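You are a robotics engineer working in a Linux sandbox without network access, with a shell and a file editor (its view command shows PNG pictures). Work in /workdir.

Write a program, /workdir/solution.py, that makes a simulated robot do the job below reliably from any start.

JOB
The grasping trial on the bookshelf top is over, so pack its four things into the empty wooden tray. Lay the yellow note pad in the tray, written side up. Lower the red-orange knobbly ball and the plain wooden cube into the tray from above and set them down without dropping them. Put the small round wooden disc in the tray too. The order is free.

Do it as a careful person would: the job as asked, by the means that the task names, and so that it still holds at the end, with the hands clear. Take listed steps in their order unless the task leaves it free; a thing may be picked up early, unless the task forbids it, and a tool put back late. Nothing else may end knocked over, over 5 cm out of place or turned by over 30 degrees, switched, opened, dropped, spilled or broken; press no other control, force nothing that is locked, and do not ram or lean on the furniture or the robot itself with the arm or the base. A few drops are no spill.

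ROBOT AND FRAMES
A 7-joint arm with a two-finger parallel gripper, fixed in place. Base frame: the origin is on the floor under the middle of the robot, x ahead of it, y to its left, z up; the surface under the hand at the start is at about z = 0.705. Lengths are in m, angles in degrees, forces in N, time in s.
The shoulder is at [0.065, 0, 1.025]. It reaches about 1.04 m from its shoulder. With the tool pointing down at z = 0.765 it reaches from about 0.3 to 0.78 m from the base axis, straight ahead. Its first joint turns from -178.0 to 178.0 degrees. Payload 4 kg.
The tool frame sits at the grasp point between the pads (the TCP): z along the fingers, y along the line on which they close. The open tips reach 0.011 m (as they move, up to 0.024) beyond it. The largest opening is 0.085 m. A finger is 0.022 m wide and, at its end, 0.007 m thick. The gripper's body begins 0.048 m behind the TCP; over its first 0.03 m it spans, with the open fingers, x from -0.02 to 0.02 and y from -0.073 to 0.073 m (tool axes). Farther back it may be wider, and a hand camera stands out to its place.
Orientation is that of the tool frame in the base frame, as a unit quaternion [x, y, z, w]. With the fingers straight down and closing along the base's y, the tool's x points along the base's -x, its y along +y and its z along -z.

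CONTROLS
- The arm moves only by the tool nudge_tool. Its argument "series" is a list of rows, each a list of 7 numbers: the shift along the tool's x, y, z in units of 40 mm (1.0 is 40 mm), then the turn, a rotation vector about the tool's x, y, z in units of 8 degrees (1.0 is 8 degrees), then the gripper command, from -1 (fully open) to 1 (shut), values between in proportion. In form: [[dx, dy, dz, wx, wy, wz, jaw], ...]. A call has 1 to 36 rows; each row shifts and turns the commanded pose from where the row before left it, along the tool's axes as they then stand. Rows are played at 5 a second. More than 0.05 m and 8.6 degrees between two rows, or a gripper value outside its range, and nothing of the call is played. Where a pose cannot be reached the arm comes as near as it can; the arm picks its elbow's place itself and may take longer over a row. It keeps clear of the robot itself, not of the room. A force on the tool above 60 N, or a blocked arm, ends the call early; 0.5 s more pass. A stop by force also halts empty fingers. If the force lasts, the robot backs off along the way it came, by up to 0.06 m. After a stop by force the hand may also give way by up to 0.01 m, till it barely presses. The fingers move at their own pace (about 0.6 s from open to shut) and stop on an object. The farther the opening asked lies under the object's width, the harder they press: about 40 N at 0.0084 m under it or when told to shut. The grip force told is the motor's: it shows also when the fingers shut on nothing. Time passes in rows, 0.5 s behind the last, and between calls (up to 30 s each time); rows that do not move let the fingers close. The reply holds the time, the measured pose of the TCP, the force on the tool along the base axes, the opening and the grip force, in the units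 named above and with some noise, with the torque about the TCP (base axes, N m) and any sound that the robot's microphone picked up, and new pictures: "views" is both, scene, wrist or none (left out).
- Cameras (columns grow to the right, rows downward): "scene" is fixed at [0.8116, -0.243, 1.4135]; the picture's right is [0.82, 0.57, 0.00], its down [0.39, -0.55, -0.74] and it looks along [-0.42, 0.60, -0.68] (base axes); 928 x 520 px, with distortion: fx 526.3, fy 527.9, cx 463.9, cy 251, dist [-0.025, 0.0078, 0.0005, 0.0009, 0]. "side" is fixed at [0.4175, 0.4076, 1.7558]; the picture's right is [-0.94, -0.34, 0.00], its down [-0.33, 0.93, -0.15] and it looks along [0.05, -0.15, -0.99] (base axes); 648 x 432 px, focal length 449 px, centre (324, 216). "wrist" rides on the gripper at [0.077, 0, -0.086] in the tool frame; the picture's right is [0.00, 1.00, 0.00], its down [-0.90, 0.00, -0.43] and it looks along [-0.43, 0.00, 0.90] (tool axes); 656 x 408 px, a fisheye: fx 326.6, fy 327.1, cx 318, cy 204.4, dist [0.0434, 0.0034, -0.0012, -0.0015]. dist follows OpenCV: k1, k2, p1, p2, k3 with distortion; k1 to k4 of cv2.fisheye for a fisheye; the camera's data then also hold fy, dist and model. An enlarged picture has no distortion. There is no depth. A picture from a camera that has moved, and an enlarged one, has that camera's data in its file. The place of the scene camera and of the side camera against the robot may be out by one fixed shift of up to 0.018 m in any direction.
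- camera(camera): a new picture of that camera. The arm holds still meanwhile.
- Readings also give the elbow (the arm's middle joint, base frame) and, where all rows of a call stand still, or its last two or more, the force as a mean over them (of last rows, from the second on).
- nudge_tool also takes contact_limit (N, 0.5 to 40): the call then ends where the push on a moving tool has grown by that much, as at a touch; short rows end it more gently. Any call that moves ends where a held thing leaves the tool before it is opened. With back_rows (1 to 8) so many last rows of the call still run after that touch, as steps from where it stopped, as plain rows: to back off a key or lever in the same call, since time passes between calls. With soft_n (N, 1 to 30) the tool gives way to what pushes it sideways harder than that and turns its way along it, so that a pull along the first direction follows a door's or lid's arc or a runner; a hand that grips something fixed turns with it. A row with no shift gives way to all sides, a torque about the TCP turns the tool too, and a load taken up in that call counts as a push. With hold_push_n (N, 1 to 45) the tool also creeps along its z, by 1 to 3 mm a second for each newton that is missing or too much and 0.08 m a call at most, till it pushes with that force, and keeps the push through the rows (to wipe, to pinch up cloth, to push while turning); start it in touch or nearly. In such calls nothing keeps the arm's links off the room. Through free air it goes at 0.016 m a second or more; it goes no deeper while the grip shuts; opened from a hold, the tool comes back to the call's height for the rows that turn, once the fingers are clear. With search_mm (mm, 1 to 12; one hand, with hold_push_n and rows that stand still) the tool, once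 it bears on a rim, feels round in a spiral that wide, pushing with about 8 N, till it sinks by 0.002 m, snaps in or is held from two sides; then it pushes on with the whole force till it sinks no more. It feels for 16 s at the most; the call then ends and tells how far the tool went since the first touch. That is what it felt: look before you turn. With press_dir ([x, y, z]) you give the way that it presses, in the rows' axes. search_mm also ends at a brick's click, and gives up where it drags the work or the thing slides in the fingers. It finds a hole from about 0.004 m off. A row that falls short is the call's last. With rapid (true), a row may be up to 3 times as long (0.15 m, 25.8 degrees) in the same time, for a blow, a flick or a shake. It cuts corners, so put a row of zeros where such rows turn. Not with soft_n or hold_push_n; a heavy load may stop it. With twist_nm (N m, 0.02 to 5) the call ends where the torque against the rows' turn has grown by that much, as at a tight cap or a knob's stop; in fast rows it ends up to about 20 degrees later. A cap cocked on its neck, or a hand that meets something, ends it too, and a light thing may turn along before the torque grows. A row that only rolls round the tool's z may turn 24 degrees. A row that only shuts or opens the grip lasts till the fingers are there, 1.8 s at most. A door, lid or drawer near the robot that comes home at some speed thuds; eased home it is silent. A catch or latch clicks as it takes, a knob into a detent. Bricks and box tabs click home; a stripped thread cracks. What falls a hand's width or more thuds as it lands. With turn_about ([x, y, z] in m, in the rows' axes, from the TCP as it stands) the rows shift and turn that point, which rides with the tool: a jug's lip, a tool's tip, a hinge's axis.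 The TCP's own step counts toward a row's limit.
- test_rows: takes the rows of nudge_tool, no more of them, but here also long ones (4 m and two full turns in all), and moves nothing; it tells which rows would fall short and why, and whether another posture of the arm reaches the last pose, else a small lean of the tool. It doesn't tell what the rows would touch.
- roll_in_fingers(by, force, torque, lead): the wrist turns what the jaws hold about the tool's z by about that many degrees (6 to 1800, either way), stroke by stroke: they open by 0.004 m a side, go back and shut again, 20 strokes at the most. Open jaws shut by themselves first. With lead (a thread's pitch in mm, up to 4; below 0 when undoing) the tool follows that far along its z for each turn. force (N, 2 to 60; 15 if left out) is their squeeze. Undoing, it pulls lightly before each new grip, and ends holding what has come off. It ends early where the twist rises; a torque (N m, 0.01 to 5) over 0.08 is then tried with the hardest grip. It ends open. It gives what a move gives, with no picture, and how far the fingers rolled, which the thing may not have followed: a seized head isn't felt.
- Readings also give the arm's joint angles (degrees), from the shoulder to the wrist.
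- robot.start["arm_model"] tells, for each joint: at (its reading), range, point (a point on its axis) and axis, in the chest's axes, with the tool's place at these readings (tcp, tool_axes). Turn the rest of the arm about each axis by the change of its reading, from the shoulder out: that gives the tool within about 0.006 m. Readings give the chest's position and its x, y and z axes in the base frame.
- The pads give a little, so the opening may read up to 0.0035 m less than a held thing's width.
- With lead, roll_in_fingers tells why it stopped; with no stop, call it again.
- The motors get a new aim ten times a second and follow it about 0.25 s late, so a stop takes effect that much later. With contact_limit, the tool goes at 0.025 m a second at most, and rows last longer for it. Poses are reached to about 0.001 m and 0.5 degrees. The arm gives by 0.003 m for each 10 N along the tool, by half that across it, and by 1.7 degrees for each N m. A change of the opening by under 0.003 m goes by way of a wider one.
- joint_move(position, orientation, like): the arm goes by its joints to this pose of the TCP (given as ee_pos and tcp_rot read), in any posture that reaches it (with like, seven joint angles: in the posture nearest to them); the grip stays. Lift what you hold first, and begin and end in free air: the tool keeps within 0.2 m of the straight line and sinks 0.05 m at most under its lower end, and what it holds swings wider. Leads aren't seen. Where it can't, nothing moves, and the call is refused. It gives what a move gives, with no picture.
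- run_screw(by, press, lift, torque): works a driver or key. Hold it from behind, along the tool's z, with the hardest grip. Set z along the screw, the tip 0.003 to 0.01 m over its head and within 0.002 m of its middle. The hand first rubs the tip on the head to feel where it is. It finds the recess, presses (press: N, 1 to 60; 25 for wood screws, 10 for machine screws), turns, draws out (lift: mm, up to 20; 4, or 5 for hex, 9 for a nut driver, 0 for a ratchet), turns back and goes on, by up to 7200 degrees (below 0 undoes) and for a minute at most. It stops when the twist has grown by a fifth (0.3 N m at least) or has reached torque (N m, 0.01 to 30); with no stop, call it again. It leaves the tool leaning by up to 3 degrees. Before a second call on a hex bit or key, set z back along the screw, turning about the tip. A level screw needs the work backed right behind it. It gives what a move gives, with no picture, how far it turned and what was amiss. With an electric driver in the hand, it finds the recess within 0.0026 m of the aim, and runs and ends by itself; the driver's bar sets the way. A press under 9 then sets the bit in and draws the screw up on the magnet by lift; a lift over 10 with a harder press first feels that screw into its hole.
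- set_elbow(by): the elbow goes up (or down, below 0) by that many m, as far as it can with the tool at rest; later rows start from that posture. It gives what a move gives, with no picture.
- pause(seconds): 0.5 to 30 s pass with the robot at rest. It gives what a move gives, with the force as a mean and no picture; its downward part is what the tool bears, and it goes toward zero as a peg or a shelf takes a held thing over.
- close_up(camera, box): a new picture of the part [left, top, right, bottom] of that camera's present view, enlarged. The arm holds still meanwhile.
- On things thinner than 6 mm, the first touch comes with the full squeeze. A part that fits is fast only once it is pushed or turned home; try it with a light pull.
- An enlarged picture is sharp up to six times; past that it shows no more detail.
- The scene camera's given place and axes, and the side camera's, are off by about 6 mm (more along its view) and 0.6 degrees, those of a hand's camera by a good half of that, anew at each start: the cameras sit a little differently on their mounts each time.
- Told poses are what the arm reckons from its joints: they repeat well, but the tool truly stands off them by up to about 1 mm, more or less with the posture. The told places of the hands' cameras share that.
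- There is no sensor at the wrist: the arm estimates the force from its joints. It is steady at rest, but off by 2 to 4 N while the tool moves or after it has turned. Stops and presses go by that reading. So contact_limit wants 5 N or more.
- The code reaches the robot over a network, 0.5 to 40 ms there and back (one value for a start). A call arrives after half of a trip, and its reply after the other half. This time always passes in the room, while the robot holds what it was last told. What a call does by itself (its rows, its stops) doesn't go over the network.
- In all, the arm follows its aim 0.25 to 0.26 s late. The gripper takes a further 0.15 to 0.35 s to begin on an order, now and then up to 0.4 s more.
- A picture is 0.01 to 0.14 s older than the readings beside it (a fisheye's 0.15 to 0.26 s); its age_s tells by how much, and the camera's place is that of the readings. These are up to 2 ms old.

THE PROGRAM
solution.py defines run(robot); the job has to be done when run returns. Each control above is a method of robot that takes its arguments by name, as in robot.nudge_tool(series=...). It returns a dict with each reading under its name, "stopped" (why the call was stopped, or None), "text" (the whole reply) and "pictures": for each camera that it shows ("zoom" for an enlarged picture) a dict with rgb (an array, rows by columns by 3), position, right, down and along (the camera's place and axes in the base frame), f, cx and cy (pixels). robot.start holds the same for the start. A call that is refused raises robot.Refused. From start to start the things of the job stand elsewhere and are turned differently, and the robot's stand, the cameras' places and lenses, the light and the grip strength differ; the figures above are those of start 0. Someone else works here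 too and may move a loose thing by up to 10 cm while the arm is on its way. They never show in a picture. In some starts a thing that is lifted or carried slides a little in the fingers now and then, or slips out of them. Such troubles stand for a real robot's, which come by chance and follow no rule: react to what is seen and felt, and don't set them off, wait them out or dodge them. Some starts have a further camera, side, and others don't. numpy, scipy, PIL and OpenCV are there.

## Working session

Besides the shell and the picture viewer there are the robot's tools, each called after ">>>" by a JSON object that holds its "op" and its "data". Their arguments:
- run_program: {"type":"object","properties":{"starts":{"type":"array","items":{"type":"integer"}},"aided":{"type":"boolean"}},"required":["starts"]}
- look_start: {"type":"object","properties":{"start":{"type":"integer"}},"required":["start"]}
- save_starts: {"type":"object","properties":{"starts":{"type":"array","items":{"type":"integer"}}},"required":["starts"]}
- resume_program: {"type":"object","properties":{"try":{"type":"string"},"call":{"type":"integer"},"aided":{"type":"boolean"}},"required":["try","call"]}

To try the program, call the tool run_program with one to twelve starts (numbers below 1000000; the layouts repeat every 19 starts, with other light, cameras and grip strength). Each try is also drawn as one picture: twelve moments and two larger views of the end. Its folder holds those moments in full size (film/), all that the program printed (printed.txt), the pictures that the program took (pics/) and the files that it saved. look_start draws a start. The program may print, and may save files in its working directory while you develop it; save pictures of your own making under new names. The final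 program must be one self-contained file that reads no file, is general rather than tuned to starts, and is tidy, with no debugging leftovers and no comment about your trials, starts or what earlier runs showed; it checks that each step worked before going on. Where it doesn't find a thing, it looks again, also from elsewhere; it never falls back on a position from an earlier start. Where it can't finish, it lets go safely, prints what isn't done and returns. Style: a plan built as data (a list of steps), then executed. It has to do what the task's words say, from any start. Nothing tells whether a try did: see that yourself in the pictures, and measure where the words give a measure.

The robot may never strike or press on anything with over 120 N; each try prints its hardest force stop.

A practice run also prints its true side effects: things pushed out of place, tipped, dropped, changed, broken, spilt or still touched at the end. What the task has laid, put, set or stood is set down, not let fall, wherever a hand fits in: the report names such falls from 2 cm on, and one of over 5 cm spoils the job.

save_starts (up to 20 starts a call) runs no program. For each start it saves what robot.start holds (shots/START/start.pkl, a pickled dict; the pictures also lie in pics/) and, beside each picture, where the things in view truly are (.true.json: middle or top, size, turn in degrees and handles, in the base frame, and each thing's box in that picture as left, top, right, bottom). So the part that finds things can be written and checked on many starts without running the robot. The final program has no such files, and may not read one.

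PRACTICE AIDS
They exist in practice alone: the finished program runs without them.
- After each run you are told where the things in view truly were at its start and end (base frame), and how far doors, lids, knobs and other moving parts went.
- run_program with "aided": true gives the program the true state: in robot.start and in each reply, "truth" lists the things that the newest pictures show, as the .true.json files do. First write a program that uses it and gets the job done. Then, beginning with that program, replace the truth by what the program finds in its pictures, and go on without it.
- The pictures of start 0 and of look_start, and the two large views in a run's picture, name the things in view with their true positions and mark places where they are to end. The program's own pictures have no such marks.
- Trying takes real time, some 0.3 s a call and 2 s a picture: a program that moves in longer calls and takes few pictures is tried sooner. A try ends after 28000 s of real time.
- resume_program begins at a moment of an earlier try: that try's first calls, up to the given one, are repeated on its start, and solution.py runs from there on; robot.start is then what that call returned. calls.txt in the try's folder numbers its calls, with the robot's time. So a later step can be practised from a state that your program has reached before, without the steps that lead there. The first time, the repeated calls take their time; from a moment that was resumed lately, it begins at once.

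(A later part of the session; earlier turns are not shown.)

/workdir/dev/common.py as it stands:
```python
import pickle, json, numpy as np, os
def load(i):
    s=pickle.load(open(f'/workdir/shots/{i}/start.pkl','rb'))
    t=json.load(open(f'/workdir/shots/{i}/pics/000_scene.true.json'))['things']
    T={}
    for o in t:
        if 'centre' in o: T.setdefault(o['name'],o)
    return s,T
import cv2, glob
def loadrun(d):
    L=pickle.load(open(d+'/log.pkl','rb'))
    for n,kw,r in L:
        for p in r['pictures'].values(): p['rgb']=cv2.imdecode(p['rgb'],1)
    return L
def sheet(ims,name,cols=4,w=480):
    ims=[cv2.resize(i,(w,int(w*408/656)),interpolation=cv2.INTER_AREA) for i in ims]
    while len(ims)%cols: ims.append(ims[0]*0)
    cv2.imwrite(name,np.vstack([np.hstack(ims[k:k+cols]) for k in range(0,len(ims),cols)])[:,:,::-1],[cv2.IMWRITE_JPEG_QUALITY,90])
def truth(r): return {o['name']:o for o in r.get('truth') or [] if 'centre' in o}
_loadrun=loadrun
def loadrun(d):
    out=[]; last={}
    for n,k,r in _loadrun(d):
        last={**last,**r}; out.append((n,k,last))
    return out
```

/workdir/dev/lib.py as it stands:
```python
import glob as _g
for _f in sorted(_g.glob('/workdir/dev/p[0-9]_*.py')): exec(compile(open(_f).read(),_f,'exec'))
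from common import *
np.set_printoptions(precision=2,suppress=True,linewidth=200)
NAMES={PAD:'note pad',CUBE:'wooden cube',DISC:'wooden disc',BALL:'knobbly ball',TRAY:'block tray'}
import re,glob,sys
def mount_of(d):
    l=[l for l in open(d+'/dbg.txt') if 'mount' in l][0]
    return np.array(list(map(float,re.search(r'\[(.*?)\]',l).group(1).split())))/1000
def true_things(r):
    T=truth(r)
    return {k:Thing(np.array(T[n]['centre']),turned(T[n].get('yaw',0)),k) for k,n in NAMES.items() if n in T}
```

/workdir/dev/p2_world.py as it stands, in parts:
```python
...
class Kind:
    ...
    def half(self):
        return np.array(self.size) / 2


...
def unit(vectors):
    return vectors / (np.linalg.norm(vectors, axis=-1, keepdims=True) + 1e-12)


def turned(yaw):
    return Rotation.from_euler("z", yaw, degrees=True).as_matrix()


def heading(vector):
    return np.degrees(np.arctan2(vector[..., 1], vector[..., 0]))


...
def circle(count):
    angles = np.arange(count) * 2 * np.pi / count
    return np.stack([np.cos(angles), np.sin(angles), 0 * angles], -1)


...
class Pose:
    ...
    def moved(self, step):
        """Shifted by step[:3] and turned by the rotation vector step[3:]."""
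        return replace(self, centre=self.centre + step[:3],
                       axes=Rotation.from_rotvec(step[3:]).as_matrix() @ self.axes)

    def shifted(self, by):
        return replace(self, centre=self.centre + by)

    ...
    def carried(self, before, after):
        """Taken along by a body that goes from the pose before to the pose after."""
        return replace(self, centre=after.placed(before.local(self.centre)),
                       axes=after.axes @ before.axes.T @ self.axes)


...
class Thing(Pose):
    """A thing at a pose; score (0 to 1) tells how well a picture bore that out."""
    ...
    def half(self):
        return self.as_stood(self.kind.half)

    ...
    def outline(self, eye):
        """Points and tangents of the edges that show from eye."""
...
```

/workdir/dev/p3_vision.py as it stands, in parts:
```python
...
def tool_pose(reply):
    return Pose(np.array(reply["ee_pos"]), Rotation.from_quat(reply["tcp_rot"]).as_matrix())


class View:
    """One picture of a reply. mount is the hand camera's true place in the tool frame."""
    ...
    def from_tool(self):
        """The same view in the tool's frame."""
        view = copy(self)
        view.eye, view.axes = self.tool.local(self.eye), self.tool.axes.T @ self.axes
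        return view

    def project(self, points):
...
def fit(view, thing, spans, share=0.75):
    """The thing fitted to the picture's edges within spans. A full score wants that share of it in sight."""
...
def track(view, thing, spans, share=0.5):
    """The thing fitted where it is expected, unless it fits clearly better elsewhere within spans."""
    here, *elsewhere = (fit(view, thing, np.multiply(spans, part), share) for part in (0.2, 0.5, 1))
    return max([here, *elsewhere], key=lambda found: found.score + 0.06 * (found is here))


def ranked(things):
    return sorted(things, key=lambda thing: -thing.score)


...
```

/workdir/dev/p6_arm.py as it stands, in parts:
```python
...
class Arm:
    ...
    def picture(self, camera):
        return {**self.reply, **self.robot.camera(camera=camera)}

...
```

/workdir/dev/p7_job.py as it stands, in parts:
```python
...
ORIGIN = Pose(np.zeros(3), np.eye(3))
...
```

>>> {"op": "run_program", "data": {"starts": [207,208,209,210,211,212], "aided": true}}

```text
start 207: the program ran to its end; ended at 296 s after 199 calls; force stops 0; side effects: none; picture: runs/014_start207/film.png
truly, at the start (base frame, m): note pad middle [0.539, 0.047, 0.71], turned 124.0 degrees; block tray top [0.396, 0.551, 0.71], turned -45.0 degrees; knobbly ball middle [0.207, 0.46, 0.736]; wooden cube middle [0.165, 0.398, 0.73], turned -121.0 degrees; wooden disc middle [0.391, 0.248, 0.716], turned -92.0 degrees; block tray middle [0.396, 0.551, 0.722], turned -45.0 degrees; axis sketch middle [0.445, 0.159, 0.705], its own corners [[0.359, 0.172, 0.705], [0.46, 0.073, 0.705], [0.532, 0.146, 0.705], [0.43, 0.245, 0.705]], 100% lying open; barrel plug middle [0.608, 0.101, 0.71], turned -94.0 degrees; adapter lead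 middle [0.612, 0.172, 0.71]; power adapter middle [0.625, 0.296, 0.716], turned -19.0 degrees; book middle [0.444, 0.227, 0.608], turned -40.0 degrees; supply power button middle [0.71, 0.144, 0.726], slid to -0.0 (shut 0.0, open 0.002); joystick middle [0.694, -0.075, 0.793], turned to -0.0 degrees (shut -20.0, open 20.0); power supply box middle [0.73, 0.221, 0.731], turned -33.0 degrees; book middle [0.448, 0.228, 0.588], turned -40.0 degrees; controller power button middle [0.721, -0.003, 0.751], slid to -0.0 (shut 0.0, open 0.002)
truly, at the end (base frame, m): note pad middle [0.406, 0.489, 0.716], turned 136.0 degrees; block tray top [0.398, 0.552, 0.71], turned -44.0 degrees; knobbly ball middle [0.388, 0.624, 0.742]; wooden cube middle [0.455, 0.546, 0.736], turned -31.0 degrees; wooden disc middle [0.323, 0.56, 0.722], turned -61.0 degrees; block tray middle [0.398, 0.552, 0.722], turned -44.0 degrees; book middle [0.246, 0.426, 0.633], turned -45.0 degrees; square peg middle [0.095, 0.569, 0.742], turned -55.0 degrees; book middle [0.249, 0.428, 0.6], turned -45.0 degrees; book middle [0.241, 0.424, 0.573], turned -45.0 degrees; book middle [0.244, 0.425, 0.556], turned -45.0 degrees; power adapter middle [0.625, 0.296, 0.716], turned -19.0 degrees; book middle [0.238, 0.42, 0.533], turned -46.0 degrees; square peg middle [0.018, 0.605, 0.742], turned -25.0 degrees; axis sketch middle [0.445, 0.159, 0.705], its own corners [[0.359, 0.172, 0.705], [0.46, 0.073, 0.705], [0.532, 0.146, 0.705], [0.43, 0.245, 0.705]], 100% lying open; book middle [0.444, 0.227, 0.608], turned -40.0 degrees
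truly, parts that move: supply power button slides from 0 (shut) to 2 (open) mm: -0 at the start, -0 to -0 on the way, -0 at the end; joystick turns from -20 (shut) to 20 (open) degrees: -0 at the start, -0 to -0 on the way, -0 at the end; controller power button slides from 0 (shut) to 2 (open) mm: -0 at the start, -0 to -0 on the way, -0 at the end; controller auto button slides from 0 (shut) to 2 (open) mm: -0 at the start, -0 to -0 on the way, -0 at the end; controller zero button slides from 0 (shut) to 2 (open) mm: -0 at the start, -0 to -0 on the way, -0 at the end
set_ cube 141 wn on the tray's floor; set_ cube 159 wn on the tray's floor; set_ cube 176 wn on the tray's floor; set_ cube 194 wn on the tray's floor; set_ ball 238 wn on the tray's floor; set_ ball 252 wn on the tray's floor; set_ ball 267 wn on the tray's floor; set_ ball 281 wn on the tray's floor; All four things are in the tray.
cpu 42.2

start 208: the program ran to its end; ended at 184 s after 129 calls; force stops 0; side effects: none; picture: runs/014_start208/film.png
truly, at the start (base frame, m): note pad middle [0.585, 0.063, 0.71], turned -43.0 degrees; block tray top [0.4, 0.559, 0.71], turned -48.0 degrees; knobbly ball middle [0.277, 0.46, 0.736]; wooden cube middle [0.315, 0.344, 0.73], turned -78.0 degrees; wooden disc middle [0.523, 0.364, 0.716], turned -33.0 degrees; block tray middle [0.4, 0.559, 0.722], turned -48.0 degrees; square peg middle [-0.009, 0.5, 0.742], turned -55.0 degrees; book middle [0.317, 0.426, 0.633], turned -45.0 degrees; book middle [0.319, 0.428, 0.6], turned -45.0 degrees; square peg middle [-0.087, 0.535, 0.742], turned -25.0 degrees; book middle [0.312, 0.424, 0.573], turned -45.0 degrees
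truly, at the end (base frame, m): note pad middle [0.405, 0.495, 0.716], turned -48.0 degrees; block tray top [0.4, 0.559, 0.71], turned -48.0 degrees; knobbly ball middle [0.382, 0.624, 0.742]; wooden cube middle [0.471, 0.549, 0.736], turned -47.0 degrees; wooden disc middle [0.328, 0.572, 0.722], turned -6.0 degrees; block tray middle [0.4, 0.559, 0.722], turned -48.0 degrees; book middle [0.317, 0.426, 0.633], turned -45.0 degrees; book middle [0.319, 0.428, 0.6], turned -45.0 degrees; book middle [0.312, 0.424, 0.573], turned -45.0 degrees; book middle [0.315, 0.425, 0.556], turned -45.0 degrees; book middle [0.308, 0.42, 0.533], turned -46.0 degrees; book middle [0.306, 0.416, 0.505], turned -44.0 degrees; square peg middle [-0.009, 0.5, 0.742], turned -55.0 degrees; book middle [0.308, 0.419, 0.484], turned -45.0 degrees; axis sketch middle [0.516, 0.159, 0.705], its own corners [[0.43, 0.172, 0.705], [0.531, 0.073, 0.705], [0.602, 0.146, 0.705], [0.501, 0.245, 0.705]], 100% lying open; book middle [0.514, 0.227, 0.608], turned -40.0 degrees
truly, parts that move: controller power button slides from 0 (shut) to 2 (open) mm: -0 at the start, -0 to -0 on the way, -0 at the end; supply power button slides from 0 (shut) to 2 (open) mm: -0 at the start, -0 to -0 on the way, -0 at the end; joystick turns from -20 (shut) to 20 (open) degrees: -0 at the start, -0 to -0 on the way, -0 at the end; controller auto button slides from 0 (shut) to 2 (open) mm: -0 at the start, -0 to -0 on the way, -0 at the end; controller zero button slides from 0 (shut) to 2 (open) mm: -0 at the start, -0 to -0 on the way, -0 at the end
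All four things are in the tray.
cpu 27.1

start 209: the program ran to its end; ended at 246 s after 167 calls; force stops 0; side effects: block tray was pushed out of place; picture: runs/014_start209/film.png
truly, at the start (base frame, m): note pad middle [0.63, 0.093, 0.71], turned -91.0 degrees; block tray top [0.489, 0.6, 0.71], turned 49.0 degrees; knobbly ball middle [0.313, 0.495, 0.736]; wooden cube middle [0.383, 0.431, 0.73], turned 90.0 degrees; wooden disc middle [0.592, 0.272, 0.716], turned -93.0 degrees; block tray middle [0.489, 0.6, 0.722], turned 49.0 degrees; axis sketch middle [0.551, 0.195, 0.705], its own corners [[0.465, 0.207, 0.705], [0.566, 0.109, 0.705], [0.638, 0.182, 0.705], [0.536, 0.281, 0.705]], 100% lying open
truly, at the end (base frame, m): note pad middle [0.542, 0.604, 0.716], turned 59.0 degrees; block tray top [0.534, 0.668, 0.71], turned 58.0 degrees; knobbly ball middle [0.57, 0.663, 0.742]; wooden cube middle [0.533, 0.731, 0.736], turned -124.0 degrees; wooden disc middle [0.473, 0.641, 0.722], turned -19.0 degrees; block tray middle [0.534, 0.668, 0.722], turned 58.0 degrees; power adapter middle [0.731, 0.331, 0.716], turned -19.0 degrees; board marker middle [0.573, 0.754, 1.217], turned 45.0 degrees; power adapter cord middle [0.762, 0.549, 0.584]; marker cap middle [0.531, 0.795, 1.217], turned 45.0 degrees; board marker middle [0.704, 0.64, 1.217], turned -135.0 degrees; marker cap middle [0.707, 0.602, 1.217], turned 45.0 degrees; power adapter plug middle [0.756, 0.641, 0.56], turned -45.0 degrees; axis sketch middle [0.551, 0.195, 0.705], its own corners [[0.465, 0.207, 0.705], [0.566, 0.109, 0.705], [0.638, 0.182, 0.705], [0.536, 0.281, 0.705]], 100% lying open; square peg middle [0.054, 0.563, 0.742], turned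 -55.0 degrees; marker cap middle [0.74, 0.604, 1.217], turned -135.0 degrees
truly, parts that move: joystick turns from -20 (shut) to 20 (open) degrees: -0 at the start, -0 to -0 on the way, -0 at the end; controller power button slides from 0 (shut) to 2 (open) mm: -0 at the start, -0 to -0 on the way, -0 at the end; controller auto button slides from 0 (shut) to 2 (open) mm: -0 at the start, -0 to -0 on the way, -0 at the end; controller zero button slides from 0 (shut) to 2 (open) mm: -0 at the start, -0 to -0 on the way, -0 at the end; supply power button slides from 0 (shut) to 2 (open) mm: -0 at the start, -0 to -0 on the way, -0 at the end
set_ cube 144 the tray has moved; set_ cube 159 wn on the tray's floor; set_ cube 172 wn on the tray's floor; set_ cube 184 wn on the tray's floor; All four things are in the tray.
cpu 41.6

start 210: the program ran to its end; ended at 240 s after 163 calls; force stops 0; side effects: block tray was pushed out of place; picture: runs/014_start210/film.png
truly, at the start (base frame, m): note pad middle [0.556, 0.011, 0.71], turned 84.0 degrees; block tray top [0.403, 0.562, 0.71], turned -157.0 degrees; knobbly ball middle [0.242, 0.425, 0.736]; wooden cube middle [0.431, 0.252, 0.73], turned -168.0 degrees; wooden disc middle [0.539, 0.362, 0.716], turned -125.0 degrees; block tray middle [0.403, 0.562, 0.722], turned -157.0 degrees; axis sketch middle [0.481, 0.124, 0.705], its own corners [[0.394, 0.137, 0.705], [0.496, 0.038, 0.705], [0.567, 0.111, 0.705], [0.466, 0.21, 0.705]], 100% lying open; power adapter middle [0.661, 0.261, 0.716], turned -19.0 degrees; adapter lead middle [0.647, 0.137, 0.71]; barrel plug middle [0.643, 0.066, 0.71], turned -94.0 degrees; book middle [0.468, 0.187, 0.568], turned -50.0 degrees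; book middle [0.448, 0.193, 0.548], turned -45.0 degrees; marker cap middle [0.637, 0.532, 1.217], turned 45.0 degrees; power supply box middle [0.765, 0.186, 0.731], turned -33.0 degrees; board marker middle [0.678, 0.49, 1.217], turned 45.0 degrees; book middle [0.452, 0.193, 0.532], turned -46.0 degrees
truly, at the end (base frame, m): note pad middle [0.368, 0.553, 0.716], turned -151.0 degrees; block tray top [0.393, 0.612, 0.71], turned -151.0 degrees; knobbly ball middle [0.423, 0.68, 0.742]; wooden cube middle [0.465, 0.601, 0.736], turned -60.0 degrees; wooden disc middle [0.321, 0.625, 0.722], turned -65.0 degrees; block tray middle [0.393, 0.612, 0.722], turned -151.0 degrees; square peg middle [0.124, 0.541, 0.742], turned -55.0 degrees; square peg middle [0.046, 0.576, 0.742], turned -25.0 degrees; board marker middle [0.502, 0.683, 1.217], turned 45.0 degrees; marker cap middle [0.46, 0.725, 1.217], turned 45.0 degrees; board marker middle [0.633, 0.569, 1.217], turned -135.0 degrees; marker cap middle [0.637, 0.532, 1.217], turned 45.0 degrees; book middle [0.271, 0.381, 0.505], turned -44.0 degrees; book middle [0.273, 0.383, 0.484], turned -45.0 degrees
truly, parts that move: joystick turns from -20 (shut) to 20 (open) degrees: -0 at the start, -0 to -0 on the way, -0 at the end; controller power button slides from 0 (shut) to 2 (open) mm: -0 at the start, -0 to -0 on the way, -0 at the end; controller auto button slides from 0 (shut) to 2 (open) mm: -0 at the start, -0 to -0 on the way, -0 at the end; controller zero button slides from 0 (shut) to 2 (open) mm: -0 at the start, -0 to -0 on the way, -0 at the end; supply power button slides from 0 (shut) to 2 (open) mm: -0 at the start, -0 to -0 on the way, -0 at the end
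set_ cube 133 the tray has moved; set_ cube 148 wn on the tray's floor; set_ cube 162 wn on the tray's floor; set_ cube 176 wn on the tray's floor; All four things are in the tray.
cpu 34.6

start 211: the program ran to its end; ended at 247 s after 163 calls; force stops 0; side effects: none; picture: runs/014_start211/film.png
truly, at the start (base frame, m): note pad middle [0.677, -0.008, 0.71], turned -128.0 degrees; block tray top [0.466, 0.551, 0.71], turned -45.0 degrees; knobbly ball middle [0.277, 0.46, 0.736]; wooden cube middle [0.414, 0.23, 0.73], turned -45.0 degrees; wooden disc middle [0.498, 0.322, 0.716], turned 122.0 degrees; block tray middle [0.466, 0.551, 0.722], turned -45.0 degrees; axis sketch middle [0.516, 0.159, 0.705], its own corners [[0.43, 0.172, 0.705], [0.531, 0.073, 0.705], [0.602, 0.147, 0.705], [0.501, 0.245, 0.705]], 100% lying open
truly, at the end (base frame, m): note pad middle [0.473, 0.479, 0.716], turned -45.0 degrees; block tray top [0.466, 0.551, 0.71], turned -45.0 degrees; knobbly ball middle [0.452, 0.617, 0.742]; wooden cube middle [0.555, 0.541, 0.736], turned 114.0 degrees; wooden disc middle [0.392, 0.56, 0.722], turned 138.0 degrees; block tray middle [0.466, 0.551, 0.722], turned -45.0 degrees; power adapter middle [0.696, 0.296, 0.716], turned -19.0 degrees; square peg middle [0.077, 0.586, 0.742], turned -55.0 degrees; axis sketch middle [0.516, 0.159, 0.705], its own corners [[0.43, 0.172, 0.705], [0.531, 0.073, 0.705], [0.602, 0.147, 0.705], [0.501, 0.245, 0.705]], 100% lying open; board marker middle [0.537, 0.719, 1.217], turned 45.0 degrees; marker cap middle [0.672, 0.567, 1.217], turned 45.0 degrees; board marker middle [0.668, 0.604, 1.217], turned -135.0 degrees; power adapter cord middle [0.727, 0.513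, 0.584]; marker cap middle [0.705, 0.568, 1.217], turned -135.0 degrees; board marker middle [0.714, 0.525, 1.217], turned 45.0 degrees; power adapter plug middle [0.721, 0.605, 0.56], turned -45.0 degrees
truly, parts that move: joystick turns from -20 (shut) to 20 (open) degrees: -0 at the start, -0 to -0 on the way, -0 at the end; controller power button slides from 0 (shut) to 2 (open) mm: -0 at the start, -0 to -0 on the way, -0 at the end; controller auto button slides from 0 (shut) to 2 (open) mm: -0 at the start, -0 to -0 on the way, -0 at the end; controller zero button slides from 0 (shut) to 2 (open) mm: -0 at the start, -0 to -0 on the way, -0 at the end; supply power button slides from 0 (shut) to 2 (open) mm: -0 at the start, -0 to -0 on the way, -0 at the end
gras  pad 35 it has moved; set_ cube 172 wn on the tray's floor; find cube 174 the arm fell short; find cube 175 the arm fell short; set_ cube 191 wn on the tray's floor; All four things are in the tray.
cpu 36.1

start 212: the program ran to its end; ended at 264 s after 173 calls; force stops 0; side effects: none; picture: runs/014_start212/film.png
truly, at the start (base frame, m): note pad middle [0.576, 0.059, 0.71], turned -37.0 degrees; block tray top [0.413, 0.638, 0.71], turned 112.0 degrees; knobbly ball middle [0.242, 0.495, 0.736]; wooden cube middle [0.355, 0.291, 0.73], turned 103.0 degrees; wooden disc middle [0.527, 0.374, 0.716], turned -155.0 degrees; block tray middle [0.413, 0.638, 0.722], turned 112.0 degrees; joystick middle [0.73, -0.039, 0.793], turned to -0.0 degrees (shut -20.0, open 20.0); barrel plug middle [0.643, 0.137, 0.71], turned -94.0 degrees; axis sketch middle [0.481, 0.195, 0.705], its own corners [[0.394, 0.207, 0.705], [0.496, 0.109, 0.705], [0.567, 0.182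, 0.705], [0.466, 0.281, 0.705]], 100% lying open; controller power button middle [0.756, 0.033, 0.751], slid to -0.0 (shut 0.0, open 0.002); adapter lead middle [0.647, 0.208, 0.71]; controller auto button middle [0.773, 0.021, 0.751], slid to -0.0 (shut 0.0, open 0.002); joystick controller middle [0.753, -0.007, 0.734], turned -36.0 degrees; controller zero button middle [0.789, 0.009, 0.751], slid to -0.0 (shut 0.0, open 0.002); supply power button middle [0.745, 0.18, 0.726], slid to -0.0 (shut 0.0, open 0.002); power supply box middle [0.765, 0.257, 0.731], turned -33.0 degrees
truly, at the end (base frame, m): note pad middle [0.396, 0.578, 0.716], turned 21.0 degrees; block tray top [0.413, 0.638, 0.71], turned 112.0 degrees; knobbly ball middle [0.429, 0.707, 0.742]; wooden cube middle [0.35, 0.654, 0.736], turned -68.0 degrees; wooden disc middle [0.467, 0.587, 0.722], turned -14.0 degrees; block tray middle [0.413, 0.638, 0.722], turned 112.0 degrees; book middle [0.282, 0.461, 0.633], turned -44.0 degrees; book middle [0.284, 0.464, 0.6], turned -45.0 degrees; book middle [0.276, 0.459, 0.573], turned -45.0 degrees; book middle [0.279, 0.46, 0.556], turned -44.0 degrees; square peg middle [0.052, 0.683, 0.742], turned -55.0 degrees; book middle [0.273, 0.455, 0.533], turned -45.0 degrees; power adapter middle [0.661, 0.331, 0.716], turned -19.0 degrees; book middle [0.271, 0.452, 0.505], turned -44.0 degrees; book middle [0.479, 0.263, 0.608], turned -40.0 degrees; axis sketch middle [0.481, 0.195, 0.705], its own corners [[0.394, 0.207, 0.705], [0.496, 0.109, 0.705], [0.567, 0.182, 0.705], [0.466, 0.281, 0.705]], 100% lying open
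truly, parts that move: joystick turns from -20 (shut) to 20 (open) degrees: -0 at the start, -0 to -0 on the way, -0 at the end; controller power button slides from 0 (shut) to 2 (open) mm: -0 at the start, -0 to -0 on the way, -0 at the end; controller auto button slides from 0 (shut) to 2 (open) mm: -0 at the start, -0 to -0 on the way, -0 at the end; controller zero button slides from 0 (shut) to 2 (open) mm: -0 at the start, -0 to -0 on the way, -0 at the end; supply power button slides from 0 (shut) to 2 (open) mm: -0 at the start, -0 to -0 on the way, -0 at the end
set_ ball 202 wn on the tray's floor; set_ ball 218 wn on the tray's floor; set_ ball 233 wn on the tray's floor; set_ ball 249 wn on the tray's floor; All four things are in the tray.
cpu 36.8
```

```bash
cd /workdir/dev; cat > mk_hold.py <<'EOF'
from lib import *
out=[]
for d in sorted(sum([glob.glob(f'../runs/{p}_*') for p in sys.argv[1:]],[])):
    try: m=mount_of(d); L=pickle.load(open(d+'/log.pkl','rb'))
    except Exception as e: print(d,e); continue
    lines=open(d+'/dbg.txt').read().split('\n')
    grasps=[(float(l.split()[-1]),' '.join(l.split()[1:-1])) for l in lines if l.startswith('grasp ')]
    carries=[float(l.split()[-1]) for i,l in enumerate(lines) if l.startswith('carry ') and lines[i-1].startswith(('  sight','  grip'))]
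    cur={}; seq=None; before=None
    for n,k,r in L:
        cur={**cur,**r}
        if 'wrist' not in r['pictures'] or n!='camera': continue
        if cur['gripper_force']<8: seq=None; before=cur; continue
        name=[g for t,g in grasps if t<=cur['t']][-1]; T=truth(r)
        if name not in T: continue
        rec={k:cur[k] for k in ('t','ee_pos','tcp_rot','opening','pictures')}; rec['true']=T[name]
        if seq is None:
            if cur['t'] not in carries: continue
            seq=dict(run=d.split('/')[-1],name=name,mount=m,shots=[]); out.append(seq)
        seq['shots'].append(rec)
pickle.dump(out,open('hold.pkl','wb')); print(len(out),sum(len(s['shots']) for s in out))
EOF
python3 mk_hold.py 009 010 012 013 014
cat > hl.py <<'EOF'
from lib import *
import copy as _c
H=pickle.load(open('hold.pkl','rb')); KIND={v:k for k,v in NAMES.items()}
def view_of(s,r):
    r=dict(r); p=dict(r['pictures']['wrist']); p['rgb']=cv2.imdecode(p['rgb'],1); r['pictures']={'wrist':p}
    return View(r,'wrist',s['mount'])
def true_in_hand(s,r):
    tool=tool_pose(r); k=KIND[s['name']]
    t=Thing(np.array(r['true']['centre']),turned(heading(tool.axes[:,1])+90),k)
    return t.carried(tool,ORIGIN)
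def draw(im,v,t,c):
    for p in v.project(t.outline(v.eye)[0]): cv2.circle(im,tuple(int(x) for x in p),2,c,-1)
EOF
cat > t_h1.py <<'EOF'
from hl import *
ims=[]
for s in H:
    if s['run'][:3]=='014' and s['name'] in ('wooden cube','knobbly ball') and s['run'][-3:] in ('207','209','210','212'):
        for r in s['shots'][:2]:
            v=view_of(s,r).from_tool(); t=true_in_hand(s,r); im=v.picture['rgb'].copy(); draw(im,v,t,(0,255,0))
            cv2.putText(im,f"{s['run'][-3:]} {(t.centre*1000).round()} {r['true'].get('tilt')}",(125,125),0,0.8,(255,255,0),2); ims.append(im[100:,100:560])
cv2.imwrite('v1.jpg',np.vstack([np.hstack(ims[i:i+4]) for i in range(0,len(ims),4)])[:,:,::-1])
EOF
python3 t_h1.py; grep -h -A3 INJECTED ../runs/014_start2{07,09,10,12}/dbg.txt | grep -A1 -E 'SLIDE (wooden cube|knob)' | cut -c1-120 | grep -v '^--'
```

```text
177 856
INJECTED SLIDE wooden cube 130.9 -0.0085 0.0221 16
  hold 132.4 [ 1.3 -0.4 -6.2] 14.0 0.34 0.65 0.05 0.0209
INJECTED SLIDE knobbly ball 228.3 0.0019 0.0025 -2
  hold 229.7 [ 1.9 -0.7 -0.9] 6.2 0.98 0.98 0.0469 0.0046
INJECTED SLIDE wooden cube 139.2 -0.0074 0.0177 14
  hold 140.6 [ 7.5 -0.2 -9.7] 15.1 0.03 0.45 0.05 0.0184
INJECTED SLIDE knobbly ball 216.6 0.0008 0.0078 -3
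  hold 217.9 [-0.8 -0.3  5.7] 29.9 0.58 0.98 0.0511 0.0076
INJECTED SLIDE wooden cube 128.2 0.0122 0.0246 21
  hold 129.7 [-3.2 -0.2  8.5] 5.8 0.42 0.42 0.05 0.0028
INJECTED SLIDE knobbly ball 213.2 -0.0036 0.0049 -7
  hold 214.5 [ 4.4 -0.1  5.7] 24.1 0.53 0.98 0.0472 0.0082
INJECTED SLIDE wooden cube 144.6 0.0037 0.0238 -8
  hold 145.9 [-3.1  0.  29.4] 2.7 0.32 0.83 0.0499 0.0282
INJECTED SLIDE knobbly ball 190.6 -0.0 0.0057 0
  hold 192.1 [ 4.7 -0.5  1.4] 18.4 0.92 0.97 0.0452 0.0047
```

View /workdir/dev/v1.jpg

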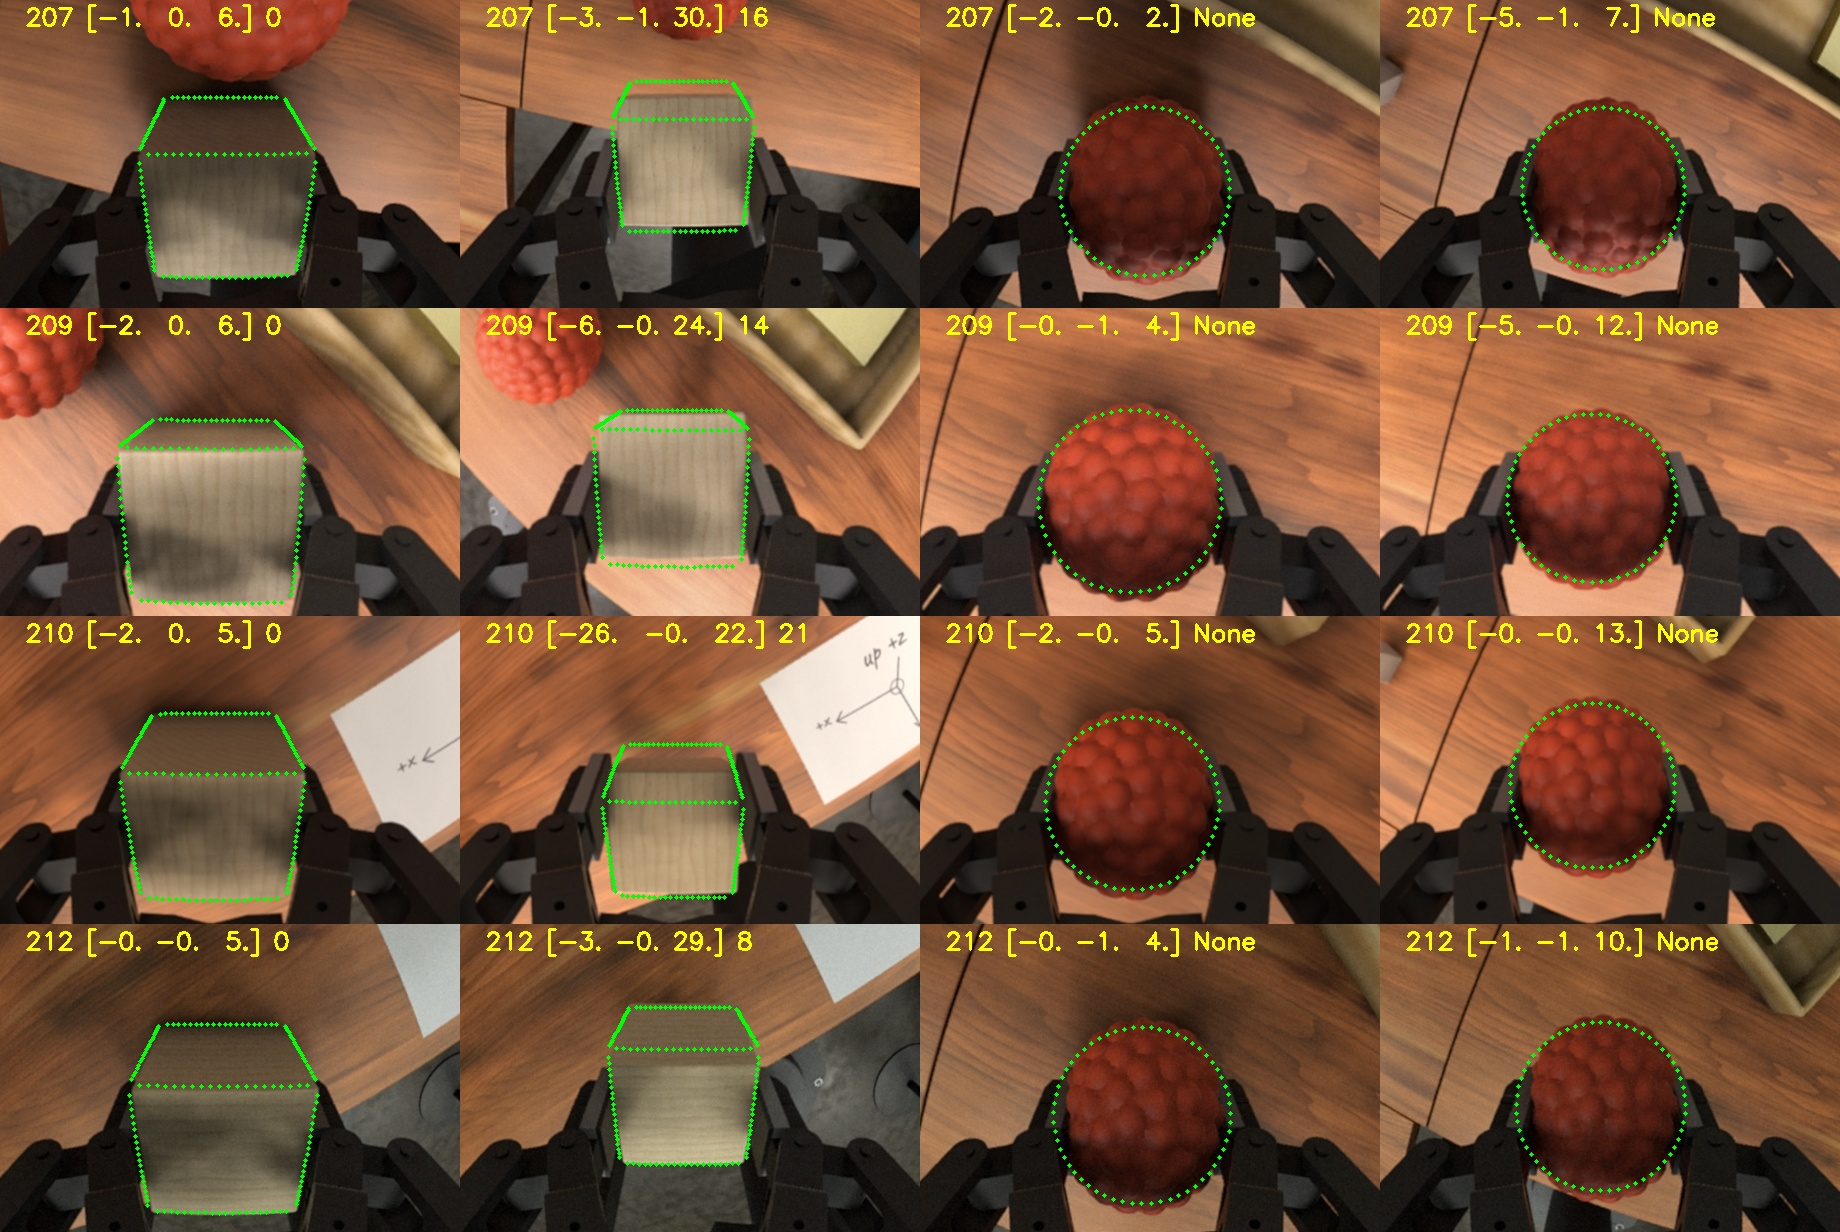

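```bash
cd /workdir/dev; cat > t_h2.py <<'EOF'
from hl import *
import time
from multiprocessing import Pool
def anywhere(view, first):
    guesses = [first.moved(np.array([x, 0, z, 0, pitch, 0])) for x, z, pitch in product((-0.016, 0, 0.016), (0, 0.014, 0.028), (-0.35, 0, 0.35))]
    return ranked(fit(view, guess, (0.01, 0, 0.01, 0, 0.22, 0), share=0.5) for guess in guesses)[0]
def work(i):
    s=H[i]; r=s['shots'][0]; hand=true_in_hand(s,r)
    first=track(view_of(s,r).from_tool(),hand,(0.015,0.004,0.02,0,0.5,0)); rows=[]
    for j,r in enumerate(s['shots'][1:6]):
        v=view_of(s,r).from_tool(); t0=time.time()
        near=fit(v,first,(0.003,0,0.003,0,0.08,0),share=0.5); far=anywhere(v,first)
        tf=r['true']['foot_top_z'][0] if 'foot_top_z' in r['true'] else r['true']['centre'][2]-hand.half[2]
        e=[(hand.carried(first,x).carried(ORIGIN,tool_pose(r)).foot-tf)*1000 for x in (first,near,far)]
        c=[np.linalg.norm(hand.carried(first,x).centre-true_in_hand(s,r).centre)*1000 for x in (first,near,far)]
        rows.append((i,j+1,s['run'],s['name'],e,c,first.score,near.score,far.score,time.time()-t0,np.abs(first.hull-hand.hull).max()*1000))
    return rows
if __name__=='__main__':
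    cv2.setNumThreads(1)
    R=sum(Pool(2).map(work,range(len(H))),[]); pickle.dump(R,open('h2.pkl','wb'))
    for name in ('note pad','wooden disc','wooden cube','knobbly ball'):
        Q=[r for r in R if r[3]==name]; still=[r for r in Q if r[5][0]<2.5]; mv=[r for r in Q if r[5][0]>=2.5]
        print(name,len(still),len(mv),'time',np.mean([r[9] for r in Q]).round(2),'first off',np.percentile([r[10] for r in Q],[50,90,100]))
        print('  still: near foot',np.percentile([r[4][1] for r in still],[0,5,50,95,100]),'near score',np.percentile([r[7] for r in still],[0,5,50]))
        print('  still, far false:',[(r[0],r[1],round(r[5][2]),round(r[7],2),round(r[8],2)) for r in still if r[5][2]>6 and r[8]>r[7]+0.04])
        print('  moved:',' '.join(f"{r[0]}.{r[1]}:{r[5][0]:.0f}|{r[4][1]:.0f},{r[4][2]:.0f}|{r[7]:.2f},{r[8]:.2f}" for r in mv if r[1] in (1,2,4)))
EOF
OMP_NUM_THREADS=1 OPENBLAS_NUM_THREADS=1 python3 t_h2.py | sed 's/np.float64//g'
```

```text
note pad 116 24 time 0.59 first off [0.94 1.27 3.17]
  still: near foot [-1.82 -1.29 -0.64  0.57  1.06] near score [0.83 0.86 0.95]
  still, far false: []
  moved: 153.1:11|-1,-0|0.24,0.95 153.2:12|1,-1|0.21,0.91 153.4:11|0,0|0.33,0.95 157.1:16|-1,0|0.19,0.97 157.2:16|1,0|0.22,0.94 157.4:16|0,0|0.20,0.97 161.1:5|-0,0|0.94,0.94 161.2:4|-1,-0|0.91,0.92 161.4:5|-1,-0|0.92,0.93 165.1:7|1,-1|0.71,0.96 165.2:7|-3,-0|0.66,0.93 165.4:7|-2,-0|0.70,0.97 169.1:5|-1,-1|0.95,0.95 169.2:5|-1,-1|0.93,0.93 169.4:5|-0,-0|0.96,0.97 173.1:8|10,-1|0.64,0.96 173.2:8|-2,-1|0.62,0.92 173.4:8|4,-2|0.62,0.95
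wooden disc 124 24 time 0.39 first off [ 0.88  1.58 12.81]
  still: near foot [-4.01 -1.14 -0.41  0.46  0.68] near score [0.57 0.7  0.84]
  still, far false: [(37, 4, 10, (0.76), (0.8)), (45, 2, 6, (0.88), (0.93)), (57, 4, 13, (0.72), (0.76)), (69, 1, 10, (0.57), (0.63)), (79, 1, 10, (0.57), (0.69)), (80, 1, 7, (0.83), (0.88)), (88, 1, 7, (0.85), (0.9)), (88, 2, 6, (0.83), (0.9)), (107, 2, 6, (0.81), (0.86)), (126, 1, 8, (0.83), (0.9))]
  moved: 154.1:5|4,-2|0.72,0.76 154.2:5|-1,-1|0.89,0.88 154.4:5|0,0|0.79,0.79 158.1:4|-1,-1|0.76,0.77 158.2:4|-0,-0|0.89,0.91 158.4:4|-0,-0|0.84,0.84 162.1:13|8,-1|0.54,0.83 162.2:13|4,1|0.53,0.86 162.4:13|4,17|0.49,0.77 166.1:12|12,1|0.53,0.87 166.2:13|11,-7|0.44,0.87 166.4:12|6,-1|0.56,0.84 170.1:14|17,1|0.50,0.80 170.2:15|20,1|0.40,0.92 170.4:14|15,1|0.36,0.80 174.1:5|0,0|0.81,0.81 174.2:5|-1,7|0.53,0.60 174.4:5|-1,-1|0.63,0.63
wooden cube 113 44 time 0.57 first off [0.87 1.3  1.66]
  still: near foot [-1.87 -1.21 -0.46  0.68  2.92] near score [0.42 0.61 0.78]
  still, far false: [(2, 4, 26, (0.66), (0.74)), (6, 3, 17, (0.42), (0.53)), (30, 4, 11, (0.74), (0.84)), (42, 3, 17, (0.68), (0.84)), (42, 4, 12, (0.71), (0.87)), (50, 4, 10, (0.68), (0.77)), (58, 3, 9, (0.58), (0.64)), (58, 4, 10, (0.62), (0.73)), (70, 3, 27, (0.74), (0.79)), (135, 4, 18, (0.62), (0.8))]
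  moved: 81.2:20|13,-1|0.30,0.74 81.4:20|25,0|0.36,0.60 89.2:23|17,-0|0.34,0.77 89.4:22|17,0|0.19,0.78 121.2:28|24,-1|0.32,0.85 121.4:28|10,-1|0.35,0.81 127.2:36|27,-1|0.32,0.89 127.4:35|35,5|0.25,0.72 155.1:25|33,-0|0.42,0.89 155.2:26|34,-1|0.41,0.93 155.4:26|29,-1|0.39,0.95 159.1:10|4,-1|0.38,0.82 159.2:10|6,-1|0.65,0.88 159.4:10|3,-1|0.45,0.72 163.1:19|25,1|0.25,0.85 163.2:15|25,1|0.36,0.72 163.4:15|17,-1|0.11,0.85 167.1:30|25,0|0.43,0.74 167.2:30|23,0|0.46,0.76 167.4:30|25,-1|0.40,0.74 171.1:21|21,-0|0.23,0.79 171.2:20|14,-2|0.38,0.71 171.4:20|12,-21|0.31,0.76 175.1:24|29,-0|0.34,0.83 175.2:24|22,-0|0.34,0.80 175.4:24|23,11|0.49,0.84
knobbly ball 116 26 time 0.2 first off [ 7.06  7.83 10.39]
  still: near foot [-2.25 -1.45  0.06  1.33  3.27] near score [0.94 0.95 0.98]
  still, far false: []
  moved: 156.1:5|-0,0|0.98,0.98 156.2:6|1,3|0.99,0.99 156.4:5|1,-0|0.98,0.98 160.1:5|2,4|0.99,0.99 160.2:5|1,3|0.98,0.98 160.4:5|2,4|0.98,0.99 164.1:9|0,1|0.98,0.98 164.2:9|-0,-0|0.99,0.99 164.4:9|1,2|0.99,0.99 168.1:9|-0,-0|0.97,0.98 168.2:8|-1,-2|0.99,0.99 168.4:8|-1,-1|0.99,0.99 172.1:8|2,1|0.99,0.99 172.2:8|1,3|0.98,0.98 172.4:7|1,1|0.98,0.98 176.1:6|1,0|0.98,0.98 176.2:6|0,2|0.99,0.99 176.4:6|2,3|0.98,0.98
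```

```bash
cd /workdir/dev; cat > t_h3.py <<'EOF'
from hl import *
rows=[]
for s in H:
    if s['name']!='knobbly ball': continue
    for r in s['shots'][1:4]:
        v=view_of(s,r).from_tool(); t=true_in_hand(s,r); u=unit(v.eye-t.centre)
        f=fit(v,t.shifted(0.007*u),(0.004,0.001,0.004,0,0,0),share=0.5)
        rows.append((62-r['opening']*1000,(f.centre-t.centre)@u*1000))
rows=np.array(rows); 
for a in range(8,20,2):
    q=rows[(rows[:,0]>=a)&(rows[:,0]<a+2)]
    if len(q): print(a,len(q),q[:,1].mean().round(1),q[:,1].std().round(1))
EOF
python3 t_h3.py
```

```text
10 26 7.9 0.8
12 20 8.4 0.8
14 32 9.3 1.1
16 30 9.8 1.1
```

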